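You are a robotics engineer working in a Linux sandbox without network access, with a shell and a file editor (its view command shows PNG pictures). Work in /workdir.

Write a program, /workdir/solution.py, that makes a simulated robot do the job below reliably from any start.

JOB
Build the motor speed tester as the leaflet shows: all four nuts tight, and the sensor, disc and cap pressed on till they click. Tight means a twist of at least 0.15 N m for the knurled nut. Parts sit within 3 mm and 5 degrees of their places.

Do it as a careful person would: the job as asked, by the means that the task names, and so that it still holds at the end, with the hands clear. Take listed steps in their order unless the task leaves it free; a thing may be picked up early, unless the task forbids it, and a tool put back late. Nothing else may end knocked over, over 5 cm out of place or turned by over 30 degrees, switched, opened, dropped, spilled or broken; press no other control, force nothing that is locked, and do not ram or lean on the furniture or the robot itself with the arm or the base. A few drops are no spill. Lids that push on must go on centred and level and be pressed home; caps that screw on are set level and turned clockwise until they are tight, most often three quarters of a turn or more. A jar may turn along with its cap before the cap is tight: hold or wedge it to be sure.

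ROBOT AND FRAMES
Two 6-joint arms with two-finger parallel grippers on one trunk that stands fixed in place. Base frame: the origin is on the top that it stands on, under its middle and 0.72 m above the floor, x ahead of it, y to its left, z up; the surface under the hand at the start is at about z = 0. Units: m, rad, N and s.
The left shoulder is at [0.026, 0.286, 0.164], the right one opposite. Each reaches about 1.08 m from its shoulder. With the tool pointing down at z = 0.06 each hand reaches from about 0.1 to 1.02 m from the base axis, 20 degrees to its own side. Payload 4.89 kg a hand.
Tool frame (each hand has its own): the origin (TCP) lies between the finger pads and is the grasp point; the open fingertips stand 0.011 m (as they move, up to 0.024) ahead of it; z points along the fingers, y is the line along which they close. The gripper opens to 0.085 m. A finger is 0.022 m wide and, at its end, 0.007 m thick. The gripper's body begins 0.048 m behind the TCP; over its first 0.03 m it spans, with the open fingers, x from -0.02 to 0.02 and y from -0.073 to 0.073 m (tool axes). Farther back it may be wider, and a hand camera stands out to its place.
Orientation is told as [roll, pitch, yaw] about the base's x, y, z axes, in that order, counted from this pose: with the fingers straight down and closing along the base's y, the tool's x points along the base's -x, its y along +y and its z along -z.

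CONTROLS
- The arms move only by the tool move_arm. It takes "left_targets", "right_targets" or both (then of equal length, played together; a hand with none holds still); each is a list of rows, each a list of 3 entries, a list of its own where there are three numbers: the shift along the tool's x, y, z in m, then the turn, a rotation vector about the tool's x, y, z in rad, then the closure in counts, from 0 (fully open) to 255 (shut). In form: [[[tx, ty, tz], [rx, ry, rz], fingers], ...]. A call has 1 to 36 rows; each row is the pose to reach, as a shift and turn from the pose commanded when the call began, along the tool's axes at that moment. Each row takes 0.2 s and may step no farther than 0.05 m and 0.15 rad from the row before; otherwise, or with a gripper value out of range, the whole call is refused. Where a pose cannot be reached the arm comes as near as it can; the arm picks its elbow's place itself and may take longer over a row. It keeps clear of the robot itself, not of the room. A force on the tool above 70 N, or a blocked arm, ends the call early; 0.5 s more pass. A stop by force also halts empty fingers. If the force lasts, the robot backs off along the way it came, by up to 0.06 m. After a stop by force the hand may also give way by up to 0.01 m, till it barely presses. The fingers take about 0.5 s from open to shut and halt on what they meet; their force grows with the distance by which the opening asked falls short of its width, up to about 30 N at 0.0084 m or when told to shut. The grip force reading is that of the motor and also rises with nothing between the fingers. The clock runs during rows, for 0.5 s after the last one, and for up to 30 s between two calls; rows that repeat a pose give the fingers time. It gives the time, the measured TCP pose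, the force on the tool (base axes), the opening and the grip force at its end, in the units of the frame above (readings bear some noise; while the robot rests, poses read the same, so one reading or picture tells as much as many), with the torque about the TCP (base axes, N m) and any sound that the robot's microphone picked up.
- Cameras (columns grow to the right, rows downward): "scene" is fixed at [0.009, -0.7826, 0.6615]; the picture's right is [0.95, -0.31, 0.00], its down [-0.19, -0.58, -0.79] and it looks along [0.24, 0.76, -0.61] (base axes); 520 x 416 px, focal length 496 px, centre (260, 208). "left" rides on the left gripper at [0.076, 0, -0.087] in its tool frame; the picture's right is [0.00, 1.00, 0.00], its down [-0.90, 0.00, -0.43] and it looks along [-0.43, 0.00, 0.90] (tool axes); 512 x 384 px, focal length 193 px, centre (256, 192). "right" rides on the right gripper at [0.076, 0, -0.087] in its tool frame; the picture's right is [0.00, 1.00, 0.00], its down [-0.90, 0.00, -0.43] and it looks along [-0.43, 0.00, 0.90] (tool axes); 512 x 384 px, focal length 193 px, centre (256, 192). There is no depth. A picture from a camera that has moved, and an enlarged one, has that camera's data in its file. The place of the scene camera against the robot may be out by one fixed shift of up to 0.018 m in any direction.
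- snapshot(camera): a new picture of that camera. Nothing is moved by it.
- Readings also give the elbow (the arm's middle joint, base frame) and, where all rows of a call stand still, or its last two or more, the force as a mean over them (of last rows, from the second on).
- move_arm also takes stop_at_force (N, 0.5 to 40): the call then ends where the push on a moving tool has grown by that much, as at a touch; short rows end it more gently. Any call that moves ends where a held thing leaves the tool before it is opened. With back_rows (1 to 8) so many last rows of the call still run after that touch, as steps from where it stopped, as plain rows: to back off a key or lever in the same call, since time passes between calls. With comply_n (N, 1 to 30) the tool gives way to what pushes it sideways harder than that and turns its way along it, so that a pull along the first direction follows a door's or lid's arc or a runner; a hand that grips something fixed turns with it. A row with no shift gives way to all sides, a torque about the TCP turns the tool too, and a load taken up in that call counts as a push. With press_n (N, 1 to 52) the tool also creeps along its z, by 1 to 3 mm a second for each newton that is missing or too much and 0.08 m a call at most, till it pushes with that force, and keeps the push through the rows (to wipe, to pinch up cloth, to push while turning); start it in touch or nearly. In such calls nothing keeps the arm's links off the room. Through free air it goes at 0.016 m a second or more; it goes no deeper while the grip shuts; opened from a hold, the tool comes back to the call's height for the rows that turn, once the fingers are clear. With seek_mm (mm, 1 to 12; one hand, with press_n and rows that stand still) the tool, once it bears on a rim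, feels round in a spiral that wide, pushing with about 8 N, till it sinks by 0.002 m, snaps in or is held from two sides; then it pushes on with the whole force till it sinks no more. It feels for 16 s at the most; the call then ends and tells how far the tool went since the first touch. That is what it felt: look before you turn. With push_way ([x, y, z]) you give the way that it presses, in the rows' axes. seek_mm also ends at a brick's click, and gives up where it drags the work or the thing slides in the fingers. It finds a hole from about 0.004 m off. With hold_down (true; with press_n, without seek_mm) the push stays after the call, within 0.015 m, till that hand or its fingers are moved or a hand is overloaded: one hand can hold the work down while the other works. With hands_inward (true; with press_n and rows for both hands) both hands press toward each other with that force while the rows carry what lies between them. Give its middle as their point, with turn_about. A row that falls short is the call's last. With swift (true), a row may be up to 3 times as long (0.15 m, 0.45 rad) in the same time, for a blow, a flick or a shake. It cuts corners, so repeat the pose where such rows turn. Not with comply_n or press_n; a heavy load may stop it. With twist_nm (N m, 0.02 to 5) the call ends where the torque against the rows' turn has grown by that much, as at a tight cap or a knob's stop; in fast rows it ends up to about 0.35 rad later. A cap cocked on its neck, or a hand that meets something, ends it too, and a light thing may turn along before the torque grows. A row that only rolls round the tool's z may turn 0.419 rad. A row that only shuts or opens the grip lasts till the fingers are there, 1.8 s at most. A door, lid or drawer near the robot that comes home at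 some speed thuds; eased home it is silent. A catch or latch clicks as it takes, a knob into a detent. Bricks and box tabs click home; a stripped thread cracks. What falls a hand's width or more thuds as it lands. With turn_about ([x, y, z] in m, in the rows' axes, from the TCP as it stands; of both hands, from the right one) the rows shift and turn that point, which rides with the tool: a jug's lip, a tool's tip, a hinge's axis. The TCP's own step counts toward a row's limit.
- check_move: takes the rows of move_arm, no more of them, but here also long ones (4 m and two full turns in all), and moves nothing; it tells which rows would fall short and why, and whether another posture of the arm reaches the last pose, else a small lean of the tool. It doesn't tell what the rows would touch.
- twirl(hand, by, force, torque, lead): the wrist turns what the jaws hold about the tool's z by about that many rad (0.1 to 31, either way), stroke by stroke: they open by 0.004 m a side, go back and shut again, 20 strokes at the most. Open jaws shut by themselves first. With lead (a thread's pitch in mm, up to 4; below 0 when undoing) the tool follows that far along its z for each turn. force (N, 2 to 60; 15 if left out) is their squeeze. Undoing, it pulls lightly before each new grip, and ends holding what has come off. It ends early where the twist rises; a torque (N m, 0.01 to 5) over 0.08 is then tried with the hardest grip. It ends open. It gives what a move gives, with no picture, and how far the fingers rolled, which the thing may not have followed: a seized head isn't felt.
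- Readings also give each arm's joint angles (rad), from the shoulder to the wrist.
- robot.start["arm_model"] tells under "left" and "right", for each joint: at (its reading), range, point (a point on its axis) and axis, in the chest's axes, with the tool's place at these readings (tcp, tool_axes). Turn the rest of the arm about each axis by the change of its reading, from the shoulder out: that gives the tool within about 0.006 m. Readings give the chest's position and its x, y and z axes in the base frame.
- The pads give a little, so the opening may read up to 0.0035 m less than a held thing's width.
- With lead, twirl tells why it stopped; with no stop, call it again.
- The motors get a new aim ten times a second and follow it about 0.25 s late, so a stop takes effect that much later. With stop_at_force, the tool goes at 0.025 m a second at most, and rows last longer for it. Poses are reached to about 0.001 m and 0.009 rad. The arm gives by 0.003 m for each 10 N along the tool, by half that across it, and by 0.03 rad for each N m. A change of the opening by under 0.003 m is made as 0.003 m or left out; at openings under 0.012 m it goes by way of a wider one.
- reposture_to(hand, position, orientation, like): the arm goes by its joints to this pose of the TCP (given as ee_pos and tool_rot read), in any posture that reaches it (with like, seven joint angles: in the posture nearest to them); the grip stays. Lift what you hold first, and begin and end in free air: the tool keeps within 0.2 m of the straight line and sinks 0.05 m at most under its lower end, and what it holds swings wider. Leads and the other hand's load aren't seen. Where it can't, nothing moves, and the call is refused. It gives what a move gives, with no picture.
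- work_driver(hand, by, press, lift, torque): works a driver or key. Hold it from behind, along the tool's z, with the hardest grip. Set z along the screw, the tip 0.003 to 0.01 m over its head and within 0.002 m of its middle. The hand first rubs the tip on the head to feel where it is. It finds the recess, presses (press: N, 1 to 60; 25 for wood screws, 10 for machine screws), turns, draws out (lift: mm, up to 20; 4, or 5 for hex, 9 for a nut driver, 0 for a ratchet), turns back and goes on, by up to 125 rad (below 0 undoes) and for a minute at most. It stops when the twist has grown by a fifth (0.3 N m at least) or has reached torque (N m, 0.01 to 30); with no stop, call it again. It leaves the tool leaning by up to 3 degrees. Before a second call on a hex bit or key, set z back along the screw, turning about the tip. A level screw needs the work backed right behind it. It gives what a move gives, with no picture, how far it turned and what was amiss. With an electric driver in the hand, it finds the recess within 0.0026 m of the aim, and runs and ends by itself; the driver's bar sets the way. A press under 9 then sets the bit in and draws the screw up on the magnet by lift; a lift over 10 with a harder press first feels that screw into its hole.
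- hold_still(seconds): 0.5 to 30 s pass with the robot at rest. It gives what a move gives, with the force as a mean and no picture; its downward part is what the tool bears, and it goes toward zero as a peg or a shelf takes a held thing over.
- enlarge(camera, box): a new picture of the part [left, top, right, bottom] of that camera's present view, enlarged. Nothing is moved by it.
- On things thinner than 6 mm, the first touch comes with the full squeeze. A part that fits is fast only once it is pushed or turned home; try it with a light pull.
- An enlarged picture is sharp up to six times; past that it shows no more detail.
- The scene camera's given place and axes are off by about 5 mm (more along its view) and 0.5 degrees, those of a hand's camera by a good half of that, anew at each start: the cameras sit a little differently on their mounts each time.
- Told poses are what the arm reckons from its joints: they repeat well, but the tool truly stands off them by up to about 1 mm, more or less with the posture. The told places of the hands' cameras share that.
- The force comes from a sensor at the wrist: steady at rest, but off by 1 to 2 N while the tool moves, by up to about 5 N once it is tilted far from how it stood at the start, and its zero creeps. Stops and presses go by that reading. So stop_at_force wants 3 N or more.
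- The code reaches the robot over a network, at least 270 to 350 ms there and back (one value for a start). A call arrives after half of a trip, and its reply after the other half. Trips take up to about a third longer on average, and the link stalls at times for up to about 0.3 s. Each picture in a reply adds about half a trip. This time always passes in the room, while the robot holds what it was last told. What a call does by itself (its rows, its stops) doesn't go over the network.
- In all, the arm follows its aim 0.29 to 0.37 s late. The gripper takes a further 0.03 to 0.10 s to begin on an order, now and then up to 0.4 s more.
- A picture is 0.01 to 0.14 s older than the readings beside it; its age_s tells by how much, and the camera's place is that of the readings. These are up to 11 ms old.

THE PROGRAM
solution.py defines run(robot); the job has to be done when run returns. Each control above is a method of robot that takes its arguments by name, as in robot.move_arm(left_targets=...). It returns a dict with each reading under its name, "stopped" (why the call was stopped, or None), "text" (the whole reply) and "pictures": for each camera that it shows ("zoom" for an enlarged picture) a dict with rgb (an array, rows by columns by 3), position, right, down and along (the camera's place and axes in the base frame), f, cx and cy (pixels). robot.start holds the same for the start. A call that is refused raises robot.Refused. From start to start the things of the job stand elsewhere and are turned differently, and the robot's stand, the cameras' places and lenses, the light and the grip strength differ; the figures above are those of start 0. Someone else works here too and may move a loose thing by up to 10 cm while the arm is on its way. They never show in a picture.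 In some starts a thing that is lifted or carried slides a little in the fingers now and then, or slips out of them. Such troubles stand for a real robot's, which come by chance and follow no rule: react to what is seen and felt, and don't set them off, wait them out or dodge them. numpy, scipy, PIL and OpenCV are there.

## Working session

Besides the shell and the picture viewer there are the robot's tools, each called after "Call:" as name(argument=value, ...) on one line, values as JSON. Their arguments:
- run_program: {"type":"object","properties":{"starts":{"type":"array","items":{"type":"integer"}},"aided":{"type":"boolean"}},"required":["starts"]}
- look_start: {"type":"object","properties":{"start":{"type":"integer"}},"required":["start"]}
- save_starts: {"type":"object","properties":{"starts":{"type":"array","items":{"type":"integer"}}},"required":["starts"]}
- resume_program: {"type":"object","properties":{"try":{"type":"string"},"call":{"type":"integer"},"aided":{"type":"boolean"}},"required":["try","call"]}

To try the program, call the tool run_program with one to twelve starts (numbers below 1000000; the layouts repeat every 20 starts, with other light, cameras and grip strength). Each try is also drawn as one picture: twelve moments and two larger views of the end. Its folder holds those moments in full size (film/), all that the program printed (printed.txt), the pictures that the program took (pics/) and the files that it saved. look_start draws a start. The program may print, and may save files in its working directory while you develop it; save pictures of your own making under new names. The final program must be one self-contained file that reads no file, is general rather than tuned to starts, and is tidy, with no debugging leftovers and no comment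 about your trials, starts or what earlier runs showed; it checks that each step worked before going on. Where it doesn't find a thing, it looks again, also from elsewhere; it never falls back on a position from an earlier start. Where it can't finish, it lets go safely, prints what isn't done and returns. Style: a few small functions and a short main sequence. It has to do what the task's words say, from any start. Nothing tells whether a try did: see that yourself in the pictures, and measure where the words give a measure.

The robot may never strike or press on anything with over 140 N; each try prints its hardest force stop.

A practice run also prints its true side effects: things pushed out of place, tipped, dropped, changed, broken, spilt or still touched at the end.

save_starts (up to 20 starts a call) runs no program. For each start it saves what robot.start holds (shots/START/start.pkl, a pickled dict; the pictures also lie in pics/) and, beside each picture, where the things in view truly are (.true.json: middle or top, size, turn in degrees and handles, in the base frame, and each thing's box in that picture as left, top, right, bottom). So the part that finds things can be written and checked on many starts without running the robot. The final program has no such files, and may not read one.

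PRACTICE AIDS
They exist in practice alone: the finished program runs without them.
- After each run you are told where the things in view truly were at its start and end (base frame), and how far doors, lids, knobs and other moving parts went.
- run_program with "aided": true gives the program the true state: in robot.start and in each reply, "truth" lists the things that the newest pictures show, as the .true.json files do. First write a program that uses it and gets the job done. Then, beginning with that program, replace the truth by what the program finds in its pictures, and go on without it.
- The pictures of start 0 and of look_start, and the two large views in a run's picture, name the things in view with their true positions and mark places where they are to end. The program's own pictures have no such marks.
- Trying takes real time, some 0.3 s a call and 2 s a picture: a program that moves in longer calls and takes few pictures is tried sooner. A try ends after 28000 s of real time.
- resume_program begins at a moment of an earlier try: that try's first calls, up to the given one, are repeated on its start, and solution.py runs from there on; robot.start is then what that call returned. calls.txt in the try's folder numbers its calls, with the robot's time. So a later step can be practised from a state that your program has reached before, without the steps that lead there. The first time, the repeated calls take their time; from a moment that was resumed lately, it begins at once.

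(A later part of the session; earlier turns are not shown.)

```bash
cd /workdir && ls && wc -l src/*.py dev.py && cat build.sh
```

```text
ba.py
build.sh
cal27.pkl
cal7.pkl
dat.py
dev.py
grid.py
lg.py
lib.py
lib0.py
main.py
metro.py
mont.py
ortho0.py
pics
runs
see.py
shots
side.py
solution.py
src
src_v0
start0
t1.py
t10.py
t11.py
t12.py
t13.py
t14.py
t15.py
t16.py
t2.py
t3.py
t4.py
t5.py
t6.py
t7.py
t8.py
t9.py
tab.py
tab2.py
x_reach.py
x_servo.py
   74 src/a_geom.py
  169 src/b_shapes.py
  281 src/c_vision.py
  123 src/d_arm.py
  140 src/e_bench.py
  163 src/f_work.py
   59 dev.py
 1009 total
#!/bin/sh
# ./build.sh [final]
cd /workdir
if [ "$1" = final ]; then cat src/*.py > solution.py; else cat src/*.py dev.py > solution.py; fi
python3 -c "import solution"
```

```bash
cd /workdir && cat src/a_geom.py src/b_shapes.py
```

```text
"""Build the motor speed tester: posts, top plate, nuts, motor, sensor, disc and cap.

One arm does the work while the other stands aside. Every part is found by laying its known
outline over the hand camera's pictures, is measured again in the fingers, and is then set
down by feel. Poses are 4 x 4 matrices in the base frame. A part's origin is the middle of
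its foot; the hand's is the TCP, with z pointing up the fingers and y along their closing.
"""
import re
from dataclasses import dataclass, field, replace
from functools import cache
from itertools import product

import cv2
import numpy as np
from scipy.spatial import ConvexHull
from scipy.spatial.transform import Rotation

PI = np.pi


class Failed(Exception):
    """A step did not work."""


# ---------------------------------------------------------------- poses

def pose(x=0.0, y=0.0, z=0.0, yaw=0.0, pitch=0.0, roll=0.0):
    T = np.eye(4)
    T[:3, :3] = Rotation.from_euler("xyz", [roll, pitch, yaw]).as_matrix()
    T[:3, 3] = x, y, z
    return T


def nudge(step):
    """The pose made of a shift (first three) and a rotation vector (last three)."""
    T = np.eye(4)
    T[:3, :3] = cv2.Rodrigues(np.array(step[3:6], float))[0]
    T[:3, 3] = step[:3]
    return T


def step_to(A, B):
    """The shift and rotation vector from pose A to pose B, in the axes of A."""
    T = inv(A) @ B
    return np.r_[T[:3, 3], Rotation.from_matrix(T[:3, :3]).as_rotvec()]


def inv(T):
    return np.linalg.inv(T)


def moved(T, points):
    return np.asarray(points) @ T[:3, :3].T + T[:3, 3]


def raised(T, dz):
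    return pose(z=dz) @ T


def yaw_of(T):
    return np.arctan2(T[1, 0] - T[0, 1], T[0, 0] + T[1, 1])


def tilt_of(T):
    return np.arccos(min(1.0, T[2, 2]))


def wrap(angle, period=2 * PI):
    return (angle + period / 2) % period - period / 2


def apart(A, B):
    """The level distance between two poses."""
    return np.hypot(*(A[:2, 3] - B[:2, 3]))


# ---------------------------------------------------------------- shapes (drawn in mm)

def ring(radius, x=0, y=0, sides=32):
    angles = np.linspace(0, 2 * PI, sides, endpoint=False)
    return [x, y] + radius / np.cos(PI / sides) * np.c_[np.cos(angles), np.sin(angles)]


def oblong(half_x, half_y, x=0, y=0):
    return [x, y] + np.array([(-1, -1), (1, -1), (1, 1), (-1, 1)]) * [half_x, half_y]


def wrapped(*outlines):
    points = np.vstack(outlines)
    return points[ConvexHull(points).vertices]


def rim(outline, z):
    return np.c_[outline, np.full(len(outline), z)]


def prism(outline, low, high):
    return np.r_[rim(outline, low), rim(outline, high)]


def dotted(loops, spacing):
    """Points along the given closed outlines, and the outline's direction at each."""
    points, ways = [np.zeros((0, 3))], [np.zeros((0, 3))]
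    for a, b in [line for loop in loops for line in zip(loop, np.roll(loop, -1, 0))]:
        length = np.linalg.norm(b - a)
        count = max(1, round(length / spacing))
        points.append(np.linspace(a, b, 2 * count + 1)[1::2])
        ways.append(np.tile((b - a) / length, (count, 1)))
    return np.vstack(points) / 1000, np.vstack(ways)


class Shape:
    """Convex blocks that fill a thing, and the closed outlines that a picture shows of it.

    The outlines repeat after a turn by the period. The key is the detail that does not.
    Of a smooth thing only the silhouette counts.
    """

    def __init__(self, name, blocks, outlines=(), spacing=3, period=0.0, key=(), hue=None,
                 smooth=False, leans=False):
        self.name, self.period, self.hue, self.smooth = name, period, hue, smooth
        hulls = [ConvexHull(block) for block in blocks]
        self.blocks = [hull.points[hull.vertices] / 1000 for hull in hulls]
        self.walls = [np.unique(hull.equations.round(5), axis=0) / [1, 1, 1, 1000] for hull in hulls]
        facets = np.vstack([hull.points[hull.simplices] for hull in hulls])
        skin = np.vstack([dotted(facets, 5)[0], *self.blocks])
        self.skin = skin[np.unique((skin / 0.003).round(), axis=0, return_index=True)[1]]
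        self.radius = np.hypot(*skin[:, :2].T).max()
        self.height = skin[:, 2].max()
        self.play = (0.006, 0.006, 0.012 * leans, 0.03 * leans, 0.1 * leans,
                     min(period / 2, 0.006 / self.radius))
        self.edges, self.ways = dotted(outlines, spacing)
        self.key = dotted(key, 0.5)

    def distance(self, points):
        """How far points (in the shape's own axes) lie outside it, at the least."""
        return np.min([(points @ w[:, :3].T + w[:, 3]).max(-1) for w in self.walls], axis=0)


@dataclass(eq=False)
class Thing:
    shape: Shape
    pose: np.ndarray
    score: float = 0.0
    pivot: np.ndarray = field(default_factory=pose)

    def gap(self, other):
        rough = apart(self.pose, other.pose) - self.shape.radius - other.shape.radius
        if rough > 0.03 + 0.2 * (tilt_of(self.pose) + tilt_of(other.pose)):
            return 0.03
        T = inv(self.pose) @ other.pose
        return min(0.03, self.shape.distance(moved(T, other.shape.skin)).min(),
                   other.shape.distance(moved(inv(T), self.shape.skin)).min())

    def hides(self, points, eye):
        """Which of the points this thing hides from the eye."""
        points, eye = moved(inv(self.pose), points), moved(inv(self.pose), eye)
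        hidden = np.zeros(len(points), bool)
        for walls in self.shape.walls:
            start = points @ walls[:, :3].T + walls[:, 3] + 0.0003
            rise = (eye - points) @ walls[:, :3].T + 1e-12
            enter = np.where(rise < 0, -start / rise, 0).max(1)
            leave = np.where(rise > 0, -start / rise, 1).min(1)
            hidden |= (np.maximum(enter, 0) < leave) & (leave < 1)
        return hidden


def gap(these, those):
    return min([a.gap(b) for a in these for b in those], default=0.03)


def stripe(index):
    angles = (index + 0.75) * PI / 12 + np.array([-1, -1, 1, 1]) * 0.0675
    return np.c_[np.cos(angles), np.sin(angles)] * np.array([33, 44.25, 44.25, 33])[:, None]


STUDS = [(x, y) for x in (-80, 80) for y in (-25, 25)]
PEGS = [(x, y) for x in (-22, 22) for y in (-22, 22)]
PLATE_RIM = np.array([(94, 37), (66, 37), (66, 29), (-66, 29), (-66, 37), (-94, 37)])
FLANGE = wrapped(ring(20), ring(5.5, 0, 23.5, 16), ring(5.5, 0, -23.5, 16))
POST_FACE = np.array([(7.45, -7.45, 0), (7.45, 7.45, 0), (7.45, 7.45, 90), (7.45, -7.45, 90)])

BASE = Shape("base",
             [prism(oblong(100, 42), 0, 13)] + [prism(ring(3, *p, 8), 13, 119) for p in STUDS],
             [rim(oblong(99.9, 41.9), 13)] + [rim(ring(2, *p, 12), 120) for p in STUDS],
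             spacing=5, period=PI)
POST = Shape("post", [prism(oblong(7.5, 7.5), 0, 90)],
             [rim(oblong(7.4, 7.4), 90), rim(ring(3.75, sides=16), 90)], spacing=1.5, period=PI / 2)
BOARD = Shape("peg board", [prism(oblong(40, 40), 0, 8), prism(oblong(25, 25), 8, 26)],
              [rim(oblong(40, 40), 8)], period=PI / 2)
WALL = Shape("wall", [prism(oblong(10, 210, 228), 0, 500)])
PLATE = Shape("top plate",
              [prism(oblong(66, 29), 0, 8), prism(oblong(14, 37, 80), 0, 8),
               prism(oblong(14, 37, -80), 0, 8), prism(oblong(2, 26), 8, 15)],
              [rim(np.r_[PLATE_RIM, -PLATE_RIM], 8), rim(ring(19.1), 8)]
              + [rim(ring(3.65, *p, 12), 8) for p in STUDS],
              spacing=4, period=PI, key=[rim(oblong(4.3, 10.3, -39), 8)], leans=True)
NUT = Shape("nut", [prism(ring(11, sides=16), 0, 14)],
            [rim(ring(10.25), 14), rim(ring(3.3, sides=16), 14)], hue=42)
MOTOR = Shape("motor",
              [prism(ring(18, sides=16), 0, 71), prism(FLANGE, 71, 76),
               prism(ring(7.75, sides=12), 76, 88), prism(ring(5, sides=12), 88, 117)],
              [rim(FLANGE, 76), rim(ring(2.4, 0, 23.5, 12), 76), rim(ring(2.4, 0, -23.5, 12), 76),
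               rim(ring(7.75, sides=24), 88)], period=PI,
              key=[rim([(-3.8, 3), (3.8, 3)], 117.6)])
SENSOR = Shape("sensor", [prism(oblong(11, 14), 7, 19), prism(oblong(4, 10), 0, 7)],
               [rim(oblong(11, 14), 19), rim(oblong(3, 3, 0, 5), 20), rim(oblong(3, 3, 0, -5), 20)],
               spacing=2, period=PI, hue=145)
DISC = Shape("disc", [prism(ring(46, sides=24), 0, 3.7), prism(ring(12.5, sides=16), 3.7, 18)],
             [rim(stripe(k), 3.7) for k in range(24)], spacing=6, period=PI / 12,
             key=[rim([(-3.8, 3.45), (3.8, 3.45)], 18), rim(np.minimum(ring(5.35), [9, 3.45]), 18)])
CAP = Shape("cap", [prism(ring(12.9), 0.5, 18.3)], [rim(ring(12.9), 18.3), rim(ring(12.9), 0.5)],
            hue=0, smooth=True)
LEAFLET = Shape("leaflet",
                [np.array([(x, y, z) for y in (-210, 210) for x, z in ((0, 0), (193, 265), (193, 0))])],
                [np.array([(0, -210, 0), (0, 210, 0), (193, 210, 265), (193, -210, 265)])], spacing=10)


COLUMN = Shape("arm's foot", [prism(ring(76, sides=16), 0, 25), prism(ring(62, sides=16), 25, 235)])
HOUSING = Shape("arm's shoulder",
                [np.r_[prism(ring(66, sides=12), 0, 165), prism(ring(35, sides=12), 0, 205)]])
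UPPER_ARM = Shape("upper arm", [prism(ring(52, sides=8), z, z + 100) for z in range(0, 400, 100)])


def tip_length(opening):
    """How far the fingertips stand ahead of the TCP."""
    return 0.057 * np.sqrt(1 - (opening / 0.114 - 0.104) ** 2) - 0.0329


@cache
def gripper(opening):
    """The hand's shape at an opening given in mm."""
    w, tip = opening / 2, -1000 * tip_length(opening / 1000)
    finger = [[(11, w, tip), (11, w + 7.5, tip), (11, w + 13, tip + 7), (11, w + 13, tip + 38),
               (11, w, tip + 38)],
              [(14, w + 8, tip + 20), (14, w + 14, tip + 20), (20, w + 34, tip + 45), (20, w, tip + 38),
               (20, 63 + w / 3, 65 + w * 0.7), (20, 30, 105), (20, 12, 60)]]
    blocks = [np.r_[np.multiply(part, [1, side, 1]), np.multiply(part, [-1, side, 1])]
              for part in finger for side in (-1, 1)]
    return Shape("hand", blocks + [
        prism(oblong(20, 30), 49, 103), prism(oblong(37, 30), 75, 103),
        prism(ring(46, sides=12), 103, 300),
        prism(oblong(13, 18, 43), 85, 125), prism(oblong(31, 14, -68), 84, 120)])
```

```bash
cd /workdir && cat src/c_vision.py
```

```text
# ---------------------------------------------------------------- pictures

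MOUNT_SPREAD = np.array([0.003, 0.003, 0.006, 0.005, 0.005, 0.005])


class View:
    """A picture and its camera. The mount is the camera's error, shared by all its pictures."""

    def __init__(self, picture, mount, cover=()):
        self.told = np.eye(4)
        self.told[:3] = np.transpose([picture[k] for k in ("right", "down", "along", "position")])
        self.mount, self.focal, self.middle = mount, picture["f"], (picture["cx"], picture["cy"])
        self.cover = cover
        self.colour = cv2.GaussianBlur(np.float32(picture["rgb"]), (0, 0), 0.8)
        tone = np.log(self.colour + 20)
        self.tone = 2 * tone - tone.mean(2, keepdims=True)
        self.clear = np.pad(np.ones(np.subtract(tone.shape[:2], 6), np.float32), 3)

    def mask(self, things):
        """Leave the part of the picture that these things cover out of account."""
        for thing in things:
            for block in thing.shape.blocks:
                points = moved(thing.pose, block)
                if self.depth(points).min() > 0.005:
                    cv2.fillConvexPoly(self.clear, cv2.convexHull(np.int32(self.pixels(points))), 0)

    @property
    def camera(self):
        return self.told @ nudge(self.mount)

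    def depth(self, points):
        return moved(inv(self.camera), points)[..., 2]

    def pixels(self, points):
        seen = moved(inv(self.camera), points)
        return seen[..., :2] / np.maximum(seen[..., 2:], 1e-3) * self.focal + self.middle

    def normals(self, points, ways):
        """Where edges lie in the picture, and the directions across them."""
        at = self.pixels(points)
        along = self.pixels(points + 1e-4 * ways) - at
        return at, along[..., ::-1] * [1, -1] / (np.linalg.norm(along, axis=-1, keepdims=True) + 1e-9)

    def visible(self, thing, others=()):
        points, eye = moved(thing.pose, thing.shape.edges), self.camera[:3, 3]
        seen = lookup(self.clear, self.pixels(points)[None])[0] > 0.99
        for other in (*self.cover, *others):
            seen &= ~other.hides(points, eye)
        return seen & ~thing.hides(points + thing.shape.smooth * (points - eye), eye)


def lookup(image, pixels, way=cv2.INTER_LINEAR):
    return cv2.remap(image, np.float32(np.clip(pixels - 0.5, -9, 9999)), None, way)


def edge_field(tone):
    """Each pixel's edge as a vector at twice its normal's angle, of length 0 to 1."""
    gx, gy = cv2.Sobel(tone, -1, 1, 0) / 8, cv2.Sobel(tone, -1, 0, 1) / 8
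    field = np.dstack([(gx * gx - gy * gy).sum(2), 2 * (gx * gy).sum(2)])
    return field / (np.linalg.norm(field, axis=2, keepdims=True) + 0.0025)


def doubled(normals):
    x, y = normals[..., 0], normals[..., 1]
    return np.stack([x * x - y * y, 2 * x * y], -1)


def tinted(colour, hue):
    """How well colours match a strong hue (in degrees), from 0 to 1. Glare may be any hue."""
    hsv = cv2.cvtColor(np.float32(colour) / 255, cv2.COLOR_RGB2HSV)
    match = (np.clip(2 - abs(wrap(hsv[..., 0] - hue, 360)) / 16, 0, 1)
             * np.clip(hsv[..., 1] * 6 - 1.5, 0, 1))
    return np.maximum(match, 0.6 * (colour[..., :2].min(-1) > 235))


# ---------------------------------------------------------------- finding things on the table

CELL = 0.002


class Survey:
    """Pictures of the table, laid out flat at any height and searched for outlines."""

    def __init__(self, views, middle):
        self.views, self.layers = views, {}
        self.grid = np.dstack(np.meshgrid(np.arange(-0.04, 0.7, CELL),
                                          middle + np.arange(-0.6, 0.6, CELL)))

    def layer(self, z):
        """The edges, the colours and the part that is seen, at one height."""
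        if z not in self.layers:
            points = np.dstack([self.grid, np.full(self.grid.shape[:2], z)])
            layers, total = 0, 0
            for view in self.views:
                at = view.pixels(points)
                steep = (view.camera[2, 3] - z) / np.linalg.norm(points - view.camera[:3, 3], axis=2)
                weight = np.float32(cv2.erode(lookup(view.clear, at), np.ones((5, 5))) * steep ** 8)
                both = np.dstack([edge_field(lookup(view.tone, at)), lookup(view.colour, at)])
                layers, total = layers + both * weight[..., None], total + weight
            layers /= total[..., None] + 1e-6
            self.layers[z] = layers[..., :2], layers[..., 2:], total > 0.01
        return self.layers[z]

    def match(self, shape, z, yaw):
        """How well the shape's outline fits at each place, turned so and standing at height z."""
        points = moved(pose(z=z, yaw=yaw), shape.edges)
        across = doubled(moved(pose(yaw=yaw + PI / 2), shape.ways))
        margin = int(shape.radius / CELL) + 2
        rows, columns = self.grid.shape[:2]
        total = np.zeros((rows, columns), np.float32)
        for level in np.unique(points[:, 2].round(3)):
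            field = np.pad(self.layer(level)[0].transpose(2, 0, 1), [(0, 0)] + [(margin, margin)] * 2)
            chosen = points[:, 2].round(3) == level
            cells = np.int32((points[chosen, :2] / CELL).round()) + margin
            for (i, j), weights in zip(cells, across[chosen] / len(points)):
                for plane, weight in zip(field, weights):
                    total = cv2.scaleAdd(plane[j:j + rows, i:i + columns], weight, total)
        return total

    def candidates(self, shape, count, heights=(0.0,)):
        """The likeliest places of a shape, best first."""
        turns = max(1, int(min(shape.period, PI) * shape.radius / 0.004))
        trials = list(product(heights, np.arange(turns) * min(shape.period, PI) / turns))
        best, index = np.full(self.grid.shape[:2], -1, np.float32), 0
        for k, trial in enumerate(trials):
            score = self.match(shape, *trial)
            best, index = np.maximum(best, score), np.where(score > best, k, index)
        if shape.hue is not None:
            tint = tinted(self.layer(shape.edges[0, 2].round(3))[1], shape.hue)
            best *= np.clip(0.3 + cv2.blur(tint, (7, 7)), 0, 1)
        found = []
        for _ in range(count):
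            j, i = np.unravel_index(best.argmax(), best.shape)
            found.append(Thing(shape, pose(*self.grid[j, i], *trials[index[j, i]]), best[j, i]))
            cv2.circle(best, (i, j), int(max(0.012, 0.6 * shape.radius) / CELL), -1, -1)
        return found


# ---------------------------------------------------------------- measuring things

def rate(poses, points, ways, view, blur):
    """For each pose, the sum of the edges met by an outline, and how many of its points show."""
    field = cv2.GaussianBlur(edge_field(view.tone), (0, 0), blur)
    turns = poses[:, :3, :3].transpose(0, 2, 1)
    at, across = view.normals(points @ turns + poses[:, None, :3, 3], ways @ turns)
    clear = lookup(view.clear, at)
    return ((lookup(field, at) * doubled(across)).sum(2) * clear).sum(1), clear.sum(1)


def search(thing, views, spread, others=()):
    """Move a thing to the best of many poses round it; spread bounds each of the six ways."""
    dice = np.random.default_rng(0)
    best = thing.pose
    for scale in 1.0, 0.4, 0.15:
        steps = dice.uniform(-scale, scale, (1500, 6)) * spread
        poses = np.tile(np.eye(4), (len(steps), 1, 1))
        poses[:, :3, :3], poses[:, :3, 3] = Rotation.from_rotvec(steps[:, 3:]).as_matrix(), steps[:, :3]
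        poses, total = best @ thing.pivot @ poses @ inv(thing.pivot), 0
        for view in views:
            seen = view.visible(thing, others)
            if seen.any():
                blur = 0.7 + 0.1 * scale * max(spread[:3]) * view.focal / view.depth(best[:3, 3])
                total = total + rate(poses, thing.shape.edges[seen], thing.shape.ways[seen], view, blur)[0]
        best = poses[np.argmax(total)]
    thing.pose = best


def nearest_edges(view, points, ways, reach):
    """The picture's edge next to each point: its place, its normal and whether there is one."""
    at, across = view.normals(points, ways)
    offsets = np.arange(-reach - 1.25, reach + 1.3, 0.25)
    colours = lookup(view.colour, at[:, None] + offsets[:, None] * across[:, None], cv2.INTER_CUBIC)
    change = colours[:, 8:] - colours[:, :-8]
    slope = np.linalg.norm(2 * change - change.mean(2, keepdims=True), axis=2)
    slope /= colours.mean((1, 2))[:, None] + 20
    before, here, after, offsets = slope[:, :-2], slope[:, 1:-1], slope[:, 2:], offsets[5:-5]
    merit = ((here >= before) & (here > after)) * here * np.exp(-(offsets / reach) ** 2)
    pick = np.arange(len(at)), merit.argmax(1)
    shift = offsets[pick[1]] + 0.125 * (after - before)[pick] / (2 * here - before - after + 1e-9)[pick]
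    return at + np.clip(shift, -reach, reach)[:, None] * across, across, merit[pick] > 0.05


def solve(misfit, values, prior, sigma):
    """One round of least squares that heeds the prior and pays little heed to stray edges."""
    free = np.flatnonzero(sigma)
    misses, ways = misfit(values), np.eye(len(values))[free]
    slopes = np.transpose([(misfit(values + 1e-5 * way) - misses) / 1e-5 for way in ways])
    stiffness, step = np.take(sigma, free) ** -2.0, np.zeros(len(free))
    for _ in range(12):
        weighed = slopes.T / (0.1 + (misses + slopes @ step) ** 2)
        step = -np.linalg.solve(weighed @ slopes + np.diag(stiffness),
                                weighed @ misses + stiffness * (values - prior)[free])
    return values + step @ ways


def snap(thing, views, spread, others):
    """Fit a thing to the edges in the pictures, and score it by the share of its outline found."""
    start, step = thing.pose @ thing.pivot, np.zeros(6)

    def misfit(step):
        thing.pose = start @ nudge(step) @ inv(thing.pivot)
        return np.concatenate([((view.pixels(moved(thing.pose, points)) - at) * across).sum(1) / reach
                               for view, points, at, across, reach in pairs] + [[]])

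    for leeway in np.geomspace(0.0015, 0.0003, 7):
        pairs, shown = [], 0
        for view in views:
            seen = view.visible(thing, others)
            if seen.any():
                points, ways = thing.shape.edges[seen], thing.shape.ways[seen] @ thing.pose[:3, :3].T
                reach = 1 + leeway * view.focal / view.depth(moved(thing.pose, points.mean(0)))
                at, across, found = nearest_edges(view, moved(thing.pose, points), ways, reach)
                pairs.append((view, points[found], at[found], across[found], reach))
                shown += seen.sum()
        step = solve(misfit, step, 0, spread)
        misses = misfit(step)
    thing.score = (abs(misses) < 0.5).sum() / max(shown, 0.25 * len(thing.shape.edges))


def measure(thing, views, spread=None, others=()):
    """A copy of the thing, where the pictures show it."""
    thing, spread = replace(thing), spread or thing.shape.play
    search(thing, views, spread, others)
    snap(thing, views, spread, others)
    return thing


def calibrate(thing, views):
    """Fit the camera's mount, and the thing's place, so that all pictures of the thing agree."""
    mount, start, edges = views[0].mount, thing.pose, thing.shape.edges
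    copies = [measure(thing, [view], (0.01, 0.01, 0.012, 0.01, 0.01, 0.06)) for view in views]
    best = max(copy.score for copy in copies)
    wanted = [(view, view.pixels(moved(copy.pose, edges)))
              for view, copy in zip(views, copies) if copy.score > 0.6 * best]

    def misfit(values):
        mount[:], thing.pose = values[:6], start @ nudge(values[6:])
        return np.concatenate([(view.pixels(moved(thing.pose, edges)) - at).ravel() / view.focal * 200
                               for view, at in wanted])

    values = np.r_[mount, np.zeros(6)]
    for _ in range(4):
        values = solve(misfit, values, 0, np.r_[MOUNT_SPREAD, 0.02, 0.02, 0, 0, 0, 0.2])
    misfit(values)


def key_merits(thing, views):
    """The turns of a thing that its outline leaves open, and how well its key fits in each."""
    turns = np.arange(0, 2 * PI - 0.01, thing.shape.period)
    poses = np.array([thing.pose @ pose(yaw=turn) for turn in turns])
    merits = sum(rate(poses, *thing.shape.key, view, 0.0002 * view.focal / view.depth(poses[0, :3, 3]))[0]
                 for view in views)
    return poses, merits / len(thing.shape.key[0])


def find_mat(view):
    """The y of the middle of the blue mat."""
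    x, y = np.meshgrid(np.arange(0.05, 0.7, 0.01), np.arange(-1.2, 1.2, 0.01), indexing="ij")
    points = np.dstack([x, y, 0 * x])
    red, green, blue = lookup(view.colour, view.pixels(points)).transpose(2, 0, 1)
    blueness = (blue - np.maximum(red, 0.7 * green)) / (blue + red + 10)
    mat = (blueness > 0.72 * np.percentile(blueness, 97)) & (blue < 200)
    cover = np.convolve(mat.sum(0), np.ones(54), "same")
    return y[0, cover >= 0.97 * cover.max()].mean()


def find_leaflets(views, middle):
    """The leaflets that stand behind and beside the mat."""
    places = np.array(list(product(np.arange(0.35, 0.65, 0.005), middle + np.arange(-0.8, 0.8, 0.01))))
    poses = np.tile(np.eye(4), (len(places), 1, 1))
    poses[:, :2, 3] = places
    met, shown = np.sum([rate(poses, LEAFLET.edges[::3], LEAFLET.ways[::3], view, 1.5)
                         for view in views], axis=0)
    merit, found = met / (shown + 10), []
    while merit.max() > 0:
        best = merit.argmax()
        merit[abs(places[:, 1] - places[best, 1]) < 0.45] = 0
        found.append(measure(Thing(LEAFLET, poses[best]), views, (0.02, 0.03, 0, 0, 0, 0.07)))
    return found
```

```bash
cd /workdir && cat src/d_arm.py src/e_bench.py
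```

```text
# ---------------------------------------------------------------- the arm

FULL_OPENING = 0.085
TO_TOOL = np.array([-1, 1, -1, -1, 1, -1])


class Arm:
    """One arm, moved to absolute poses of its hand."""

    def __init__(self, robot, side):
        self.robot, self.side = robot, side
        self.sign = 1 if side == "right" else -1
        self.shoulder = np.add(robot.start["chest position"],
                               robot.start["arm_model"][side]["point"][0])
        self.reply = robot.start
        self.aim = self.hand
        self.opening = FULL_OPENING

    def read(self, name):
        return self.reply[f"{self.side}_{name}"]

    @property
    def hand(self):
        return pose(*self.read("ee_pos"), *self.read("tool_rot")[::-1])

    def posture(self, H):
        """The arm's heading, its wrist's roll and its upper arm's lean; None out of reach."""
        wrist = moved(H, [0, 0, 0.242]) - self.shoulder
        if np.hypot(*wrist[:2]) < 0.15:
            return None
        heading = (np.arctan2(wrist[1], wrist[0])
                   - self.sign * np.arcsin(0.134 / np.hypot(*wrist[:2])))
        across = np.array([-np.sin(heading), np.cos(heading), 0])
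        ahead = np.cross(across, H[:3, 2])
        ahead /= np.linalg.norm(ahead)
        roll = np.arctan2(-ahead @ H[:3, 1], ahead @ H[:3, 0])
        fold = wrist - 0.1 * ahead - 0.134 * self.sign * across
        span = np.linalg.norm(fold)
        if not 0.15 < span < 0.8:
            return None
        lean = (np.arctan2(fold @ np.cross(across, [0, 0, 1]), fold[2])
                - np.arccos((0.425 ** 2 + span ** 2 - 0.392 ** 2) / (2 * 0.425 * span)))
        return heading, roll, lean

    def body(self, H):
        """The arm's foot, its shoulder, which swings low over the table, and its upper arm."""
        heading, _, lean = self.posture(H)
        joint = pose(*self.shoulder, heading)
        return [Thing(COLUMN, pose(*self.shoulder[:2])),
                Thing(HOUSING, joint @ pose(roll=-self.sign * PI / 2)),
                Thing(UPPER_ARM, joint @ pose(y=0.134 * self.sign, pitch=lean))]

    def reaches(self, H):
        """Whether the arm takes this pose without meeting a stop or itself."""
        posture = self.posture(H)
        return (posture is not None and abs(posture[1]) < 2.8
                and gap([Thing(gripper(40), H)], self.body(H)) > 0.022)

    def route(self, A, B):
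        """Poses from A to B: straight, but wide of the shoulder and of the wrist's stop."""
        def spell(H):
            x, y, z = H[:3, 3] - self.shoulder
            heading, roll, _ = self.posture(H) or (np.arctan2(y, x), 0, 0)
            yaw = heading + roll + wrap(yaw_of(H) - heading - roll)
            lean = Rotation.from_matrix((H @ pose(yaw=-yaw))[:3, :3]).as_rotvec()
            return np.r_[x, y, z, lean, yaw]

        line = np.linspace(spell(A), spell(B), 400)
        radius = np.hypot(line[:, 0], line[:, 1])
        wide = np.minimum(np.linspace(radius[0], radius[-1], 400), 0.3)
        line[:, :2] *= np.maximum(1, wide / radius)[:, None]
        steps = np.diff(line, axis=0)
        cost = np.maximum(np.linalg.norm(steps[:, :3], axis=1) / 0.044,
                          np.linalg.norm(steps[:, 3:], axis=1) / 0.13).cumsum()
        marks = np.linspace(0, cost[-1], int(cost[-1]) + 2)[1:]
        return [pose(*self.shoulder) @ nudge(p) @ pose(yaw=p[6])
                for p in line[1 + np.searchsorted(cost, marks)]]

    def rows(self, path):
        closure = int(round(255 * (1 - self.opening / FULL_OPENING)))
        steps = [step_to(self.aim, H) * TO_TOOL for H in path]
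        return {f"{self.side}_targets": [[list(s[:3]), list(s[3:]), closure] for s in steps]}

    def follow(self, path, **options):
        """Play a path; tell whether it ran to its end."""
        while path:
            part, path = path[:30], path[30:]
            self.reply = self.robot.move_arm(**self.rows(part + part[-1:]), **options)
            miss = step_to(part[-1], self.hand)
            arrived = np.linalg.norm(miss[:3]) < 0.003 and np.linalg.norm(miss[3:]) < 0.03
            if self.reply["stopped"] or not arrived or "press_n" in options:
                self.aim = self.hand
                return False
            self.aim = part[-1] @ nudge(miss * 0.4)
        return True

    def straight(self, H, row=0.04, **options):
        step = step_to(self.aim, H)
        count = int(max(np.linalg.norm(step[:3]) / row, np.linalg.norm(step[3:]) / 0.135)) + 1
        path = [self.aim @ nudge(step * k / count) for k in range(1, count + 1)]
        return self.follow(path, **options)

    def set_fingers(self, opening):
        self.opening = min(opening, FULL_OPENING)
        self.follow([self.aim])

    def travel(self, H, height):
        """Go to H by way of the given height."""
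        top = max(height, H[2, 3])
        corners = [self.aim, raised(self.aim, max(0, top - self.aim[2, 3])),
                   raised(H, top - H[2, 3]), H]
        path = [P for A, B in zip(corners, corners[1:]) if abs(step_to(A, B)).max() > 1e-4
                for P in self.route(A, B)]
        if not self.follow(path):
            raise Failed(f"the arm did not get there: {self.reply['stopped']}")

    def stand_aside(self):
        """Draw the hand in and swing it out to the arm's own side."""
        x, y = self.aim[:2, 3] - self.shoulder[:2]
        for bearing, yaw, radius in (np.arctan2(y, x), 0, 0.42), (*[-1.4 * self.sign] * 2, 0.485 - 0.065 * self.sign):
            self.travel(pose(*self.shoulder[:2], 0.35, bearing) @ pose(radius, yaw=yaw - bearing), 0.35)


# ---------------------------------------------------------------- the bench

CAMERA = pose(-0.076, 0, 0.087)
TURNS = np.arange(24) * PI / 12
SAFE_Z = 0.145
WANTED = {BASE: 1, BOARD: 1, PLATE: 1, NUT: 4, MOTOR: 1, SENSOR: 1, DISC: 1, CAP: 1}


class Bench:
    """The working arm, its camera, and all that is known to stand on the table."""

    def __init__(self, robot):
        self.robot, self.mount = robot, np.zeros(6)
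        self.middle = find_mat(View(robot.start["pictures"]["scene"], np.zeros(6)))
        sides = ("left", "right") if self.middle > 0 else ("right", "left")
        self.arm, self.idle = (Arm(robot, side) for side in sides)
        self.lens = View(robot.start["pictures"][self.arm.side], self.mount)
        self.lens.told = inv(self.arm.hand) @ self.lens.told
        self.scenery, self.loose, self.tester, self.held = [], [], [], None

    def things(self, but=None):
        return [thing for thing in self.scenery + self.loose + self.tester if thing is not but]

    def load(self, H):
        """What the hand holds, with the hand at H."""
        return [replace(self.held, pose=H @ self.held.pose)] if self.held else []

    def fingers(self, H):
        return Thing(gripper(round(1000 * max(self.arm.opening, self.arm.read("opening")))), H)

    def clearance(self, H):
        return gap([self.fingers(H)] + self.load(H), self.things())

    def go(self, H):
        """Travel to H, high enough for the hand and its load to clear everything."""
        hang = max([0.025] + [-moved(t.pose, t.shape.skin)[:, 2].min() for t in self.load(pose())])
        for top in np.arange(SAFE_Z, 0.3, 0.02) + hang:
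            ends = [raised(P, max(0, top - P[2, 3])) for P in (self.arm.aim, H)]
            if all(self.clearance(P) > 0.015 for P in self.arm.route(*ends)):
                break
        self.arm.travel(H, top)

    def look(self, thing=None, margin=0.012):
        """A picture from the hand; enlarged on the thing, if one is given."""
        arm = self.arm
        if thing is None:
            picture = self.robot.snapshot(camera=arm.side)["pictures"][arm.side]
        else:
            points = moved(inv(arm.hand) @ thing.pose, thing.shape.edges)
            at, size = self.lens.pixels(points), np.array(self.lens.clear.shape[::-1])
            pad = margin * self.lens.focal / self.lens.depth(points).mean()
            half = np.clip(np.ptp(at, axis=0) / 2 + pad, size / 12, size / 2)
            middle = np.clip((at.min(0) + at.max(0)) / 2, half, size - half)
            box = [int(side) for side in np.r_[middle - half, middle + half]]
            picture = self.robot.enlarge(camera=arm.side, box=box)["pictures"]["zoom"]
        hand = Thing(gripper(round(1000 * arm.read("opening"))), arm.hand)
        return View(picture, self.mount, [hand] + arm.body(arm.hand))

    def viewpoint(self, thing, roll=0.0, rise=0.0):
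        """A free pose of the hand, with about that roll, whose camera looks down on the thing."""
        top = moved(thing.pose, [0, 0, thing.shape.height])
        height = rise + max(0.26 - top[2], 0.14, 2 * thing.shape.radius)
        options = []
        for yaw, lean in product(TURNS, (0, 0.2, 0.4, 0.6)):
            H = pose(*top, yaw, lean) @ pose(-0.1 * height, 0, height) @ inv(CAMERA)
            if self.arm.posture(H):
                options.append((4 * lean + abs(self.arm.posture(H)[1] - roll), H))
        for _, H in sorted(options, key=lambda option: option[0]):
            if self.arm.reaches(H) and gap([self.fingers(H)] + self.load(H), self.things()) > 0.02:
                return H
        raise Failed(f"there is no place from which to look at the {thing.shape.name}")

    def inspect(self, thing, spread=None):
        """Look closely at a thing and put it where it is seen; tell whether it is there."""
        self.go(self.viewpoint(thing))
        self.view = self.look(thing, 0.03 if thing.shape.radius < 0.04 else 0.012)
        seen = measure(thing, [self.view], spread, self.things(but=thing))
        thing.score = seen.score
        if seen.score > 0.55:
            thing.pose = seen.pose
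        return seen.score > 0.55

    def calibrate_on(self, thing):
        views = []
        for roll, rise in (0, 0.1), (-1.6, 0), (0, 0), (1.6, 0):
            self.go(self.viewpoint(thing, roll, rise))
            views.append(self.look(thing, 0.02))
        calibrate(thing, views)

    def look_round(self):
        """Picture the mat and its surroundings from above."""
        self.views = []
        toward = np.sign(self.middle - self.arm.aim[1, 3]) or 1
        for x, y in (0.46, -0.29), (0.46, 0), (0.46, 0.29), (0.24, 0.29), (0.24, 0), (0.24, -0.29):
            self.go(pose(x, self.middle + toward * y, 0.38, 0, 0.18) @ inv(CAMERA))
            self.views.append(self.look())
            self.views[-1].mask(self.views[-1].cover + self.tester)
        if not self.scenery:
            leaflets = find_leaflets(self.views, self.middle)
            self.scenery = leaflets + [Thing(WALL, leaflet.pose) for leaflet in leaflets]
        for view in self.views:
            view.mask([thing for thing in self.scenery if thing.shape is LEAFLET])
        self.survey = Survey(self.views, self.middle)

    def guesses(self, shape, count):
        """The likeliest places of such a part in the last survey."""
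        if shape is POST:
            board = next(thing for thing in self.loose if thing.shape is BOARD)
            return [Thing(POST, board.pose @ pose(x / 1000, y / 1000, 0.008)) for x, y in PEGS]
        return self.survey.candidates(shape, count, (0.0, 0.012) if shape is PLATE else (0.0,))

    def take_stock(self):
        """Find the base, fit the camera on it, and list the loose parts."""
        self.look_round()
        for base in self.guesses(BASE, 4):
            if self.inspect(base, (0.01, 0.01, 0.012, 0, 0, 0.06)):
                break
        else:
            raise Failed("the base is not to be seen")
        base.pose = pose(*base.pose[:2, 3], 0, yaw_of(base.pose))
        self.tester = [base]
        self.calibrate_on(base)
        self.survey = Survey(self.views, self.middle)
        for shape, count in WANTED.items():
            if shape is not BASE:
                self.loose += self.guesses(shape, count)
        self.loose += self.guesses(POST, 4)

    def find(self, shape):
        """A loose part of this shape, just seen from close by."""
        for part in [thing for thing in self.loose if thing.shape is shape]:
            if self.inspect(part):
                if len(shape.key[0]):
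                    poses, merits = key_merits(part, [self.view])
                    part.pose = poses[merits.argmax()]
                return part
            self.loose.remove(part)
        raise Failed(f"no {shape.name} is to be seen")
```

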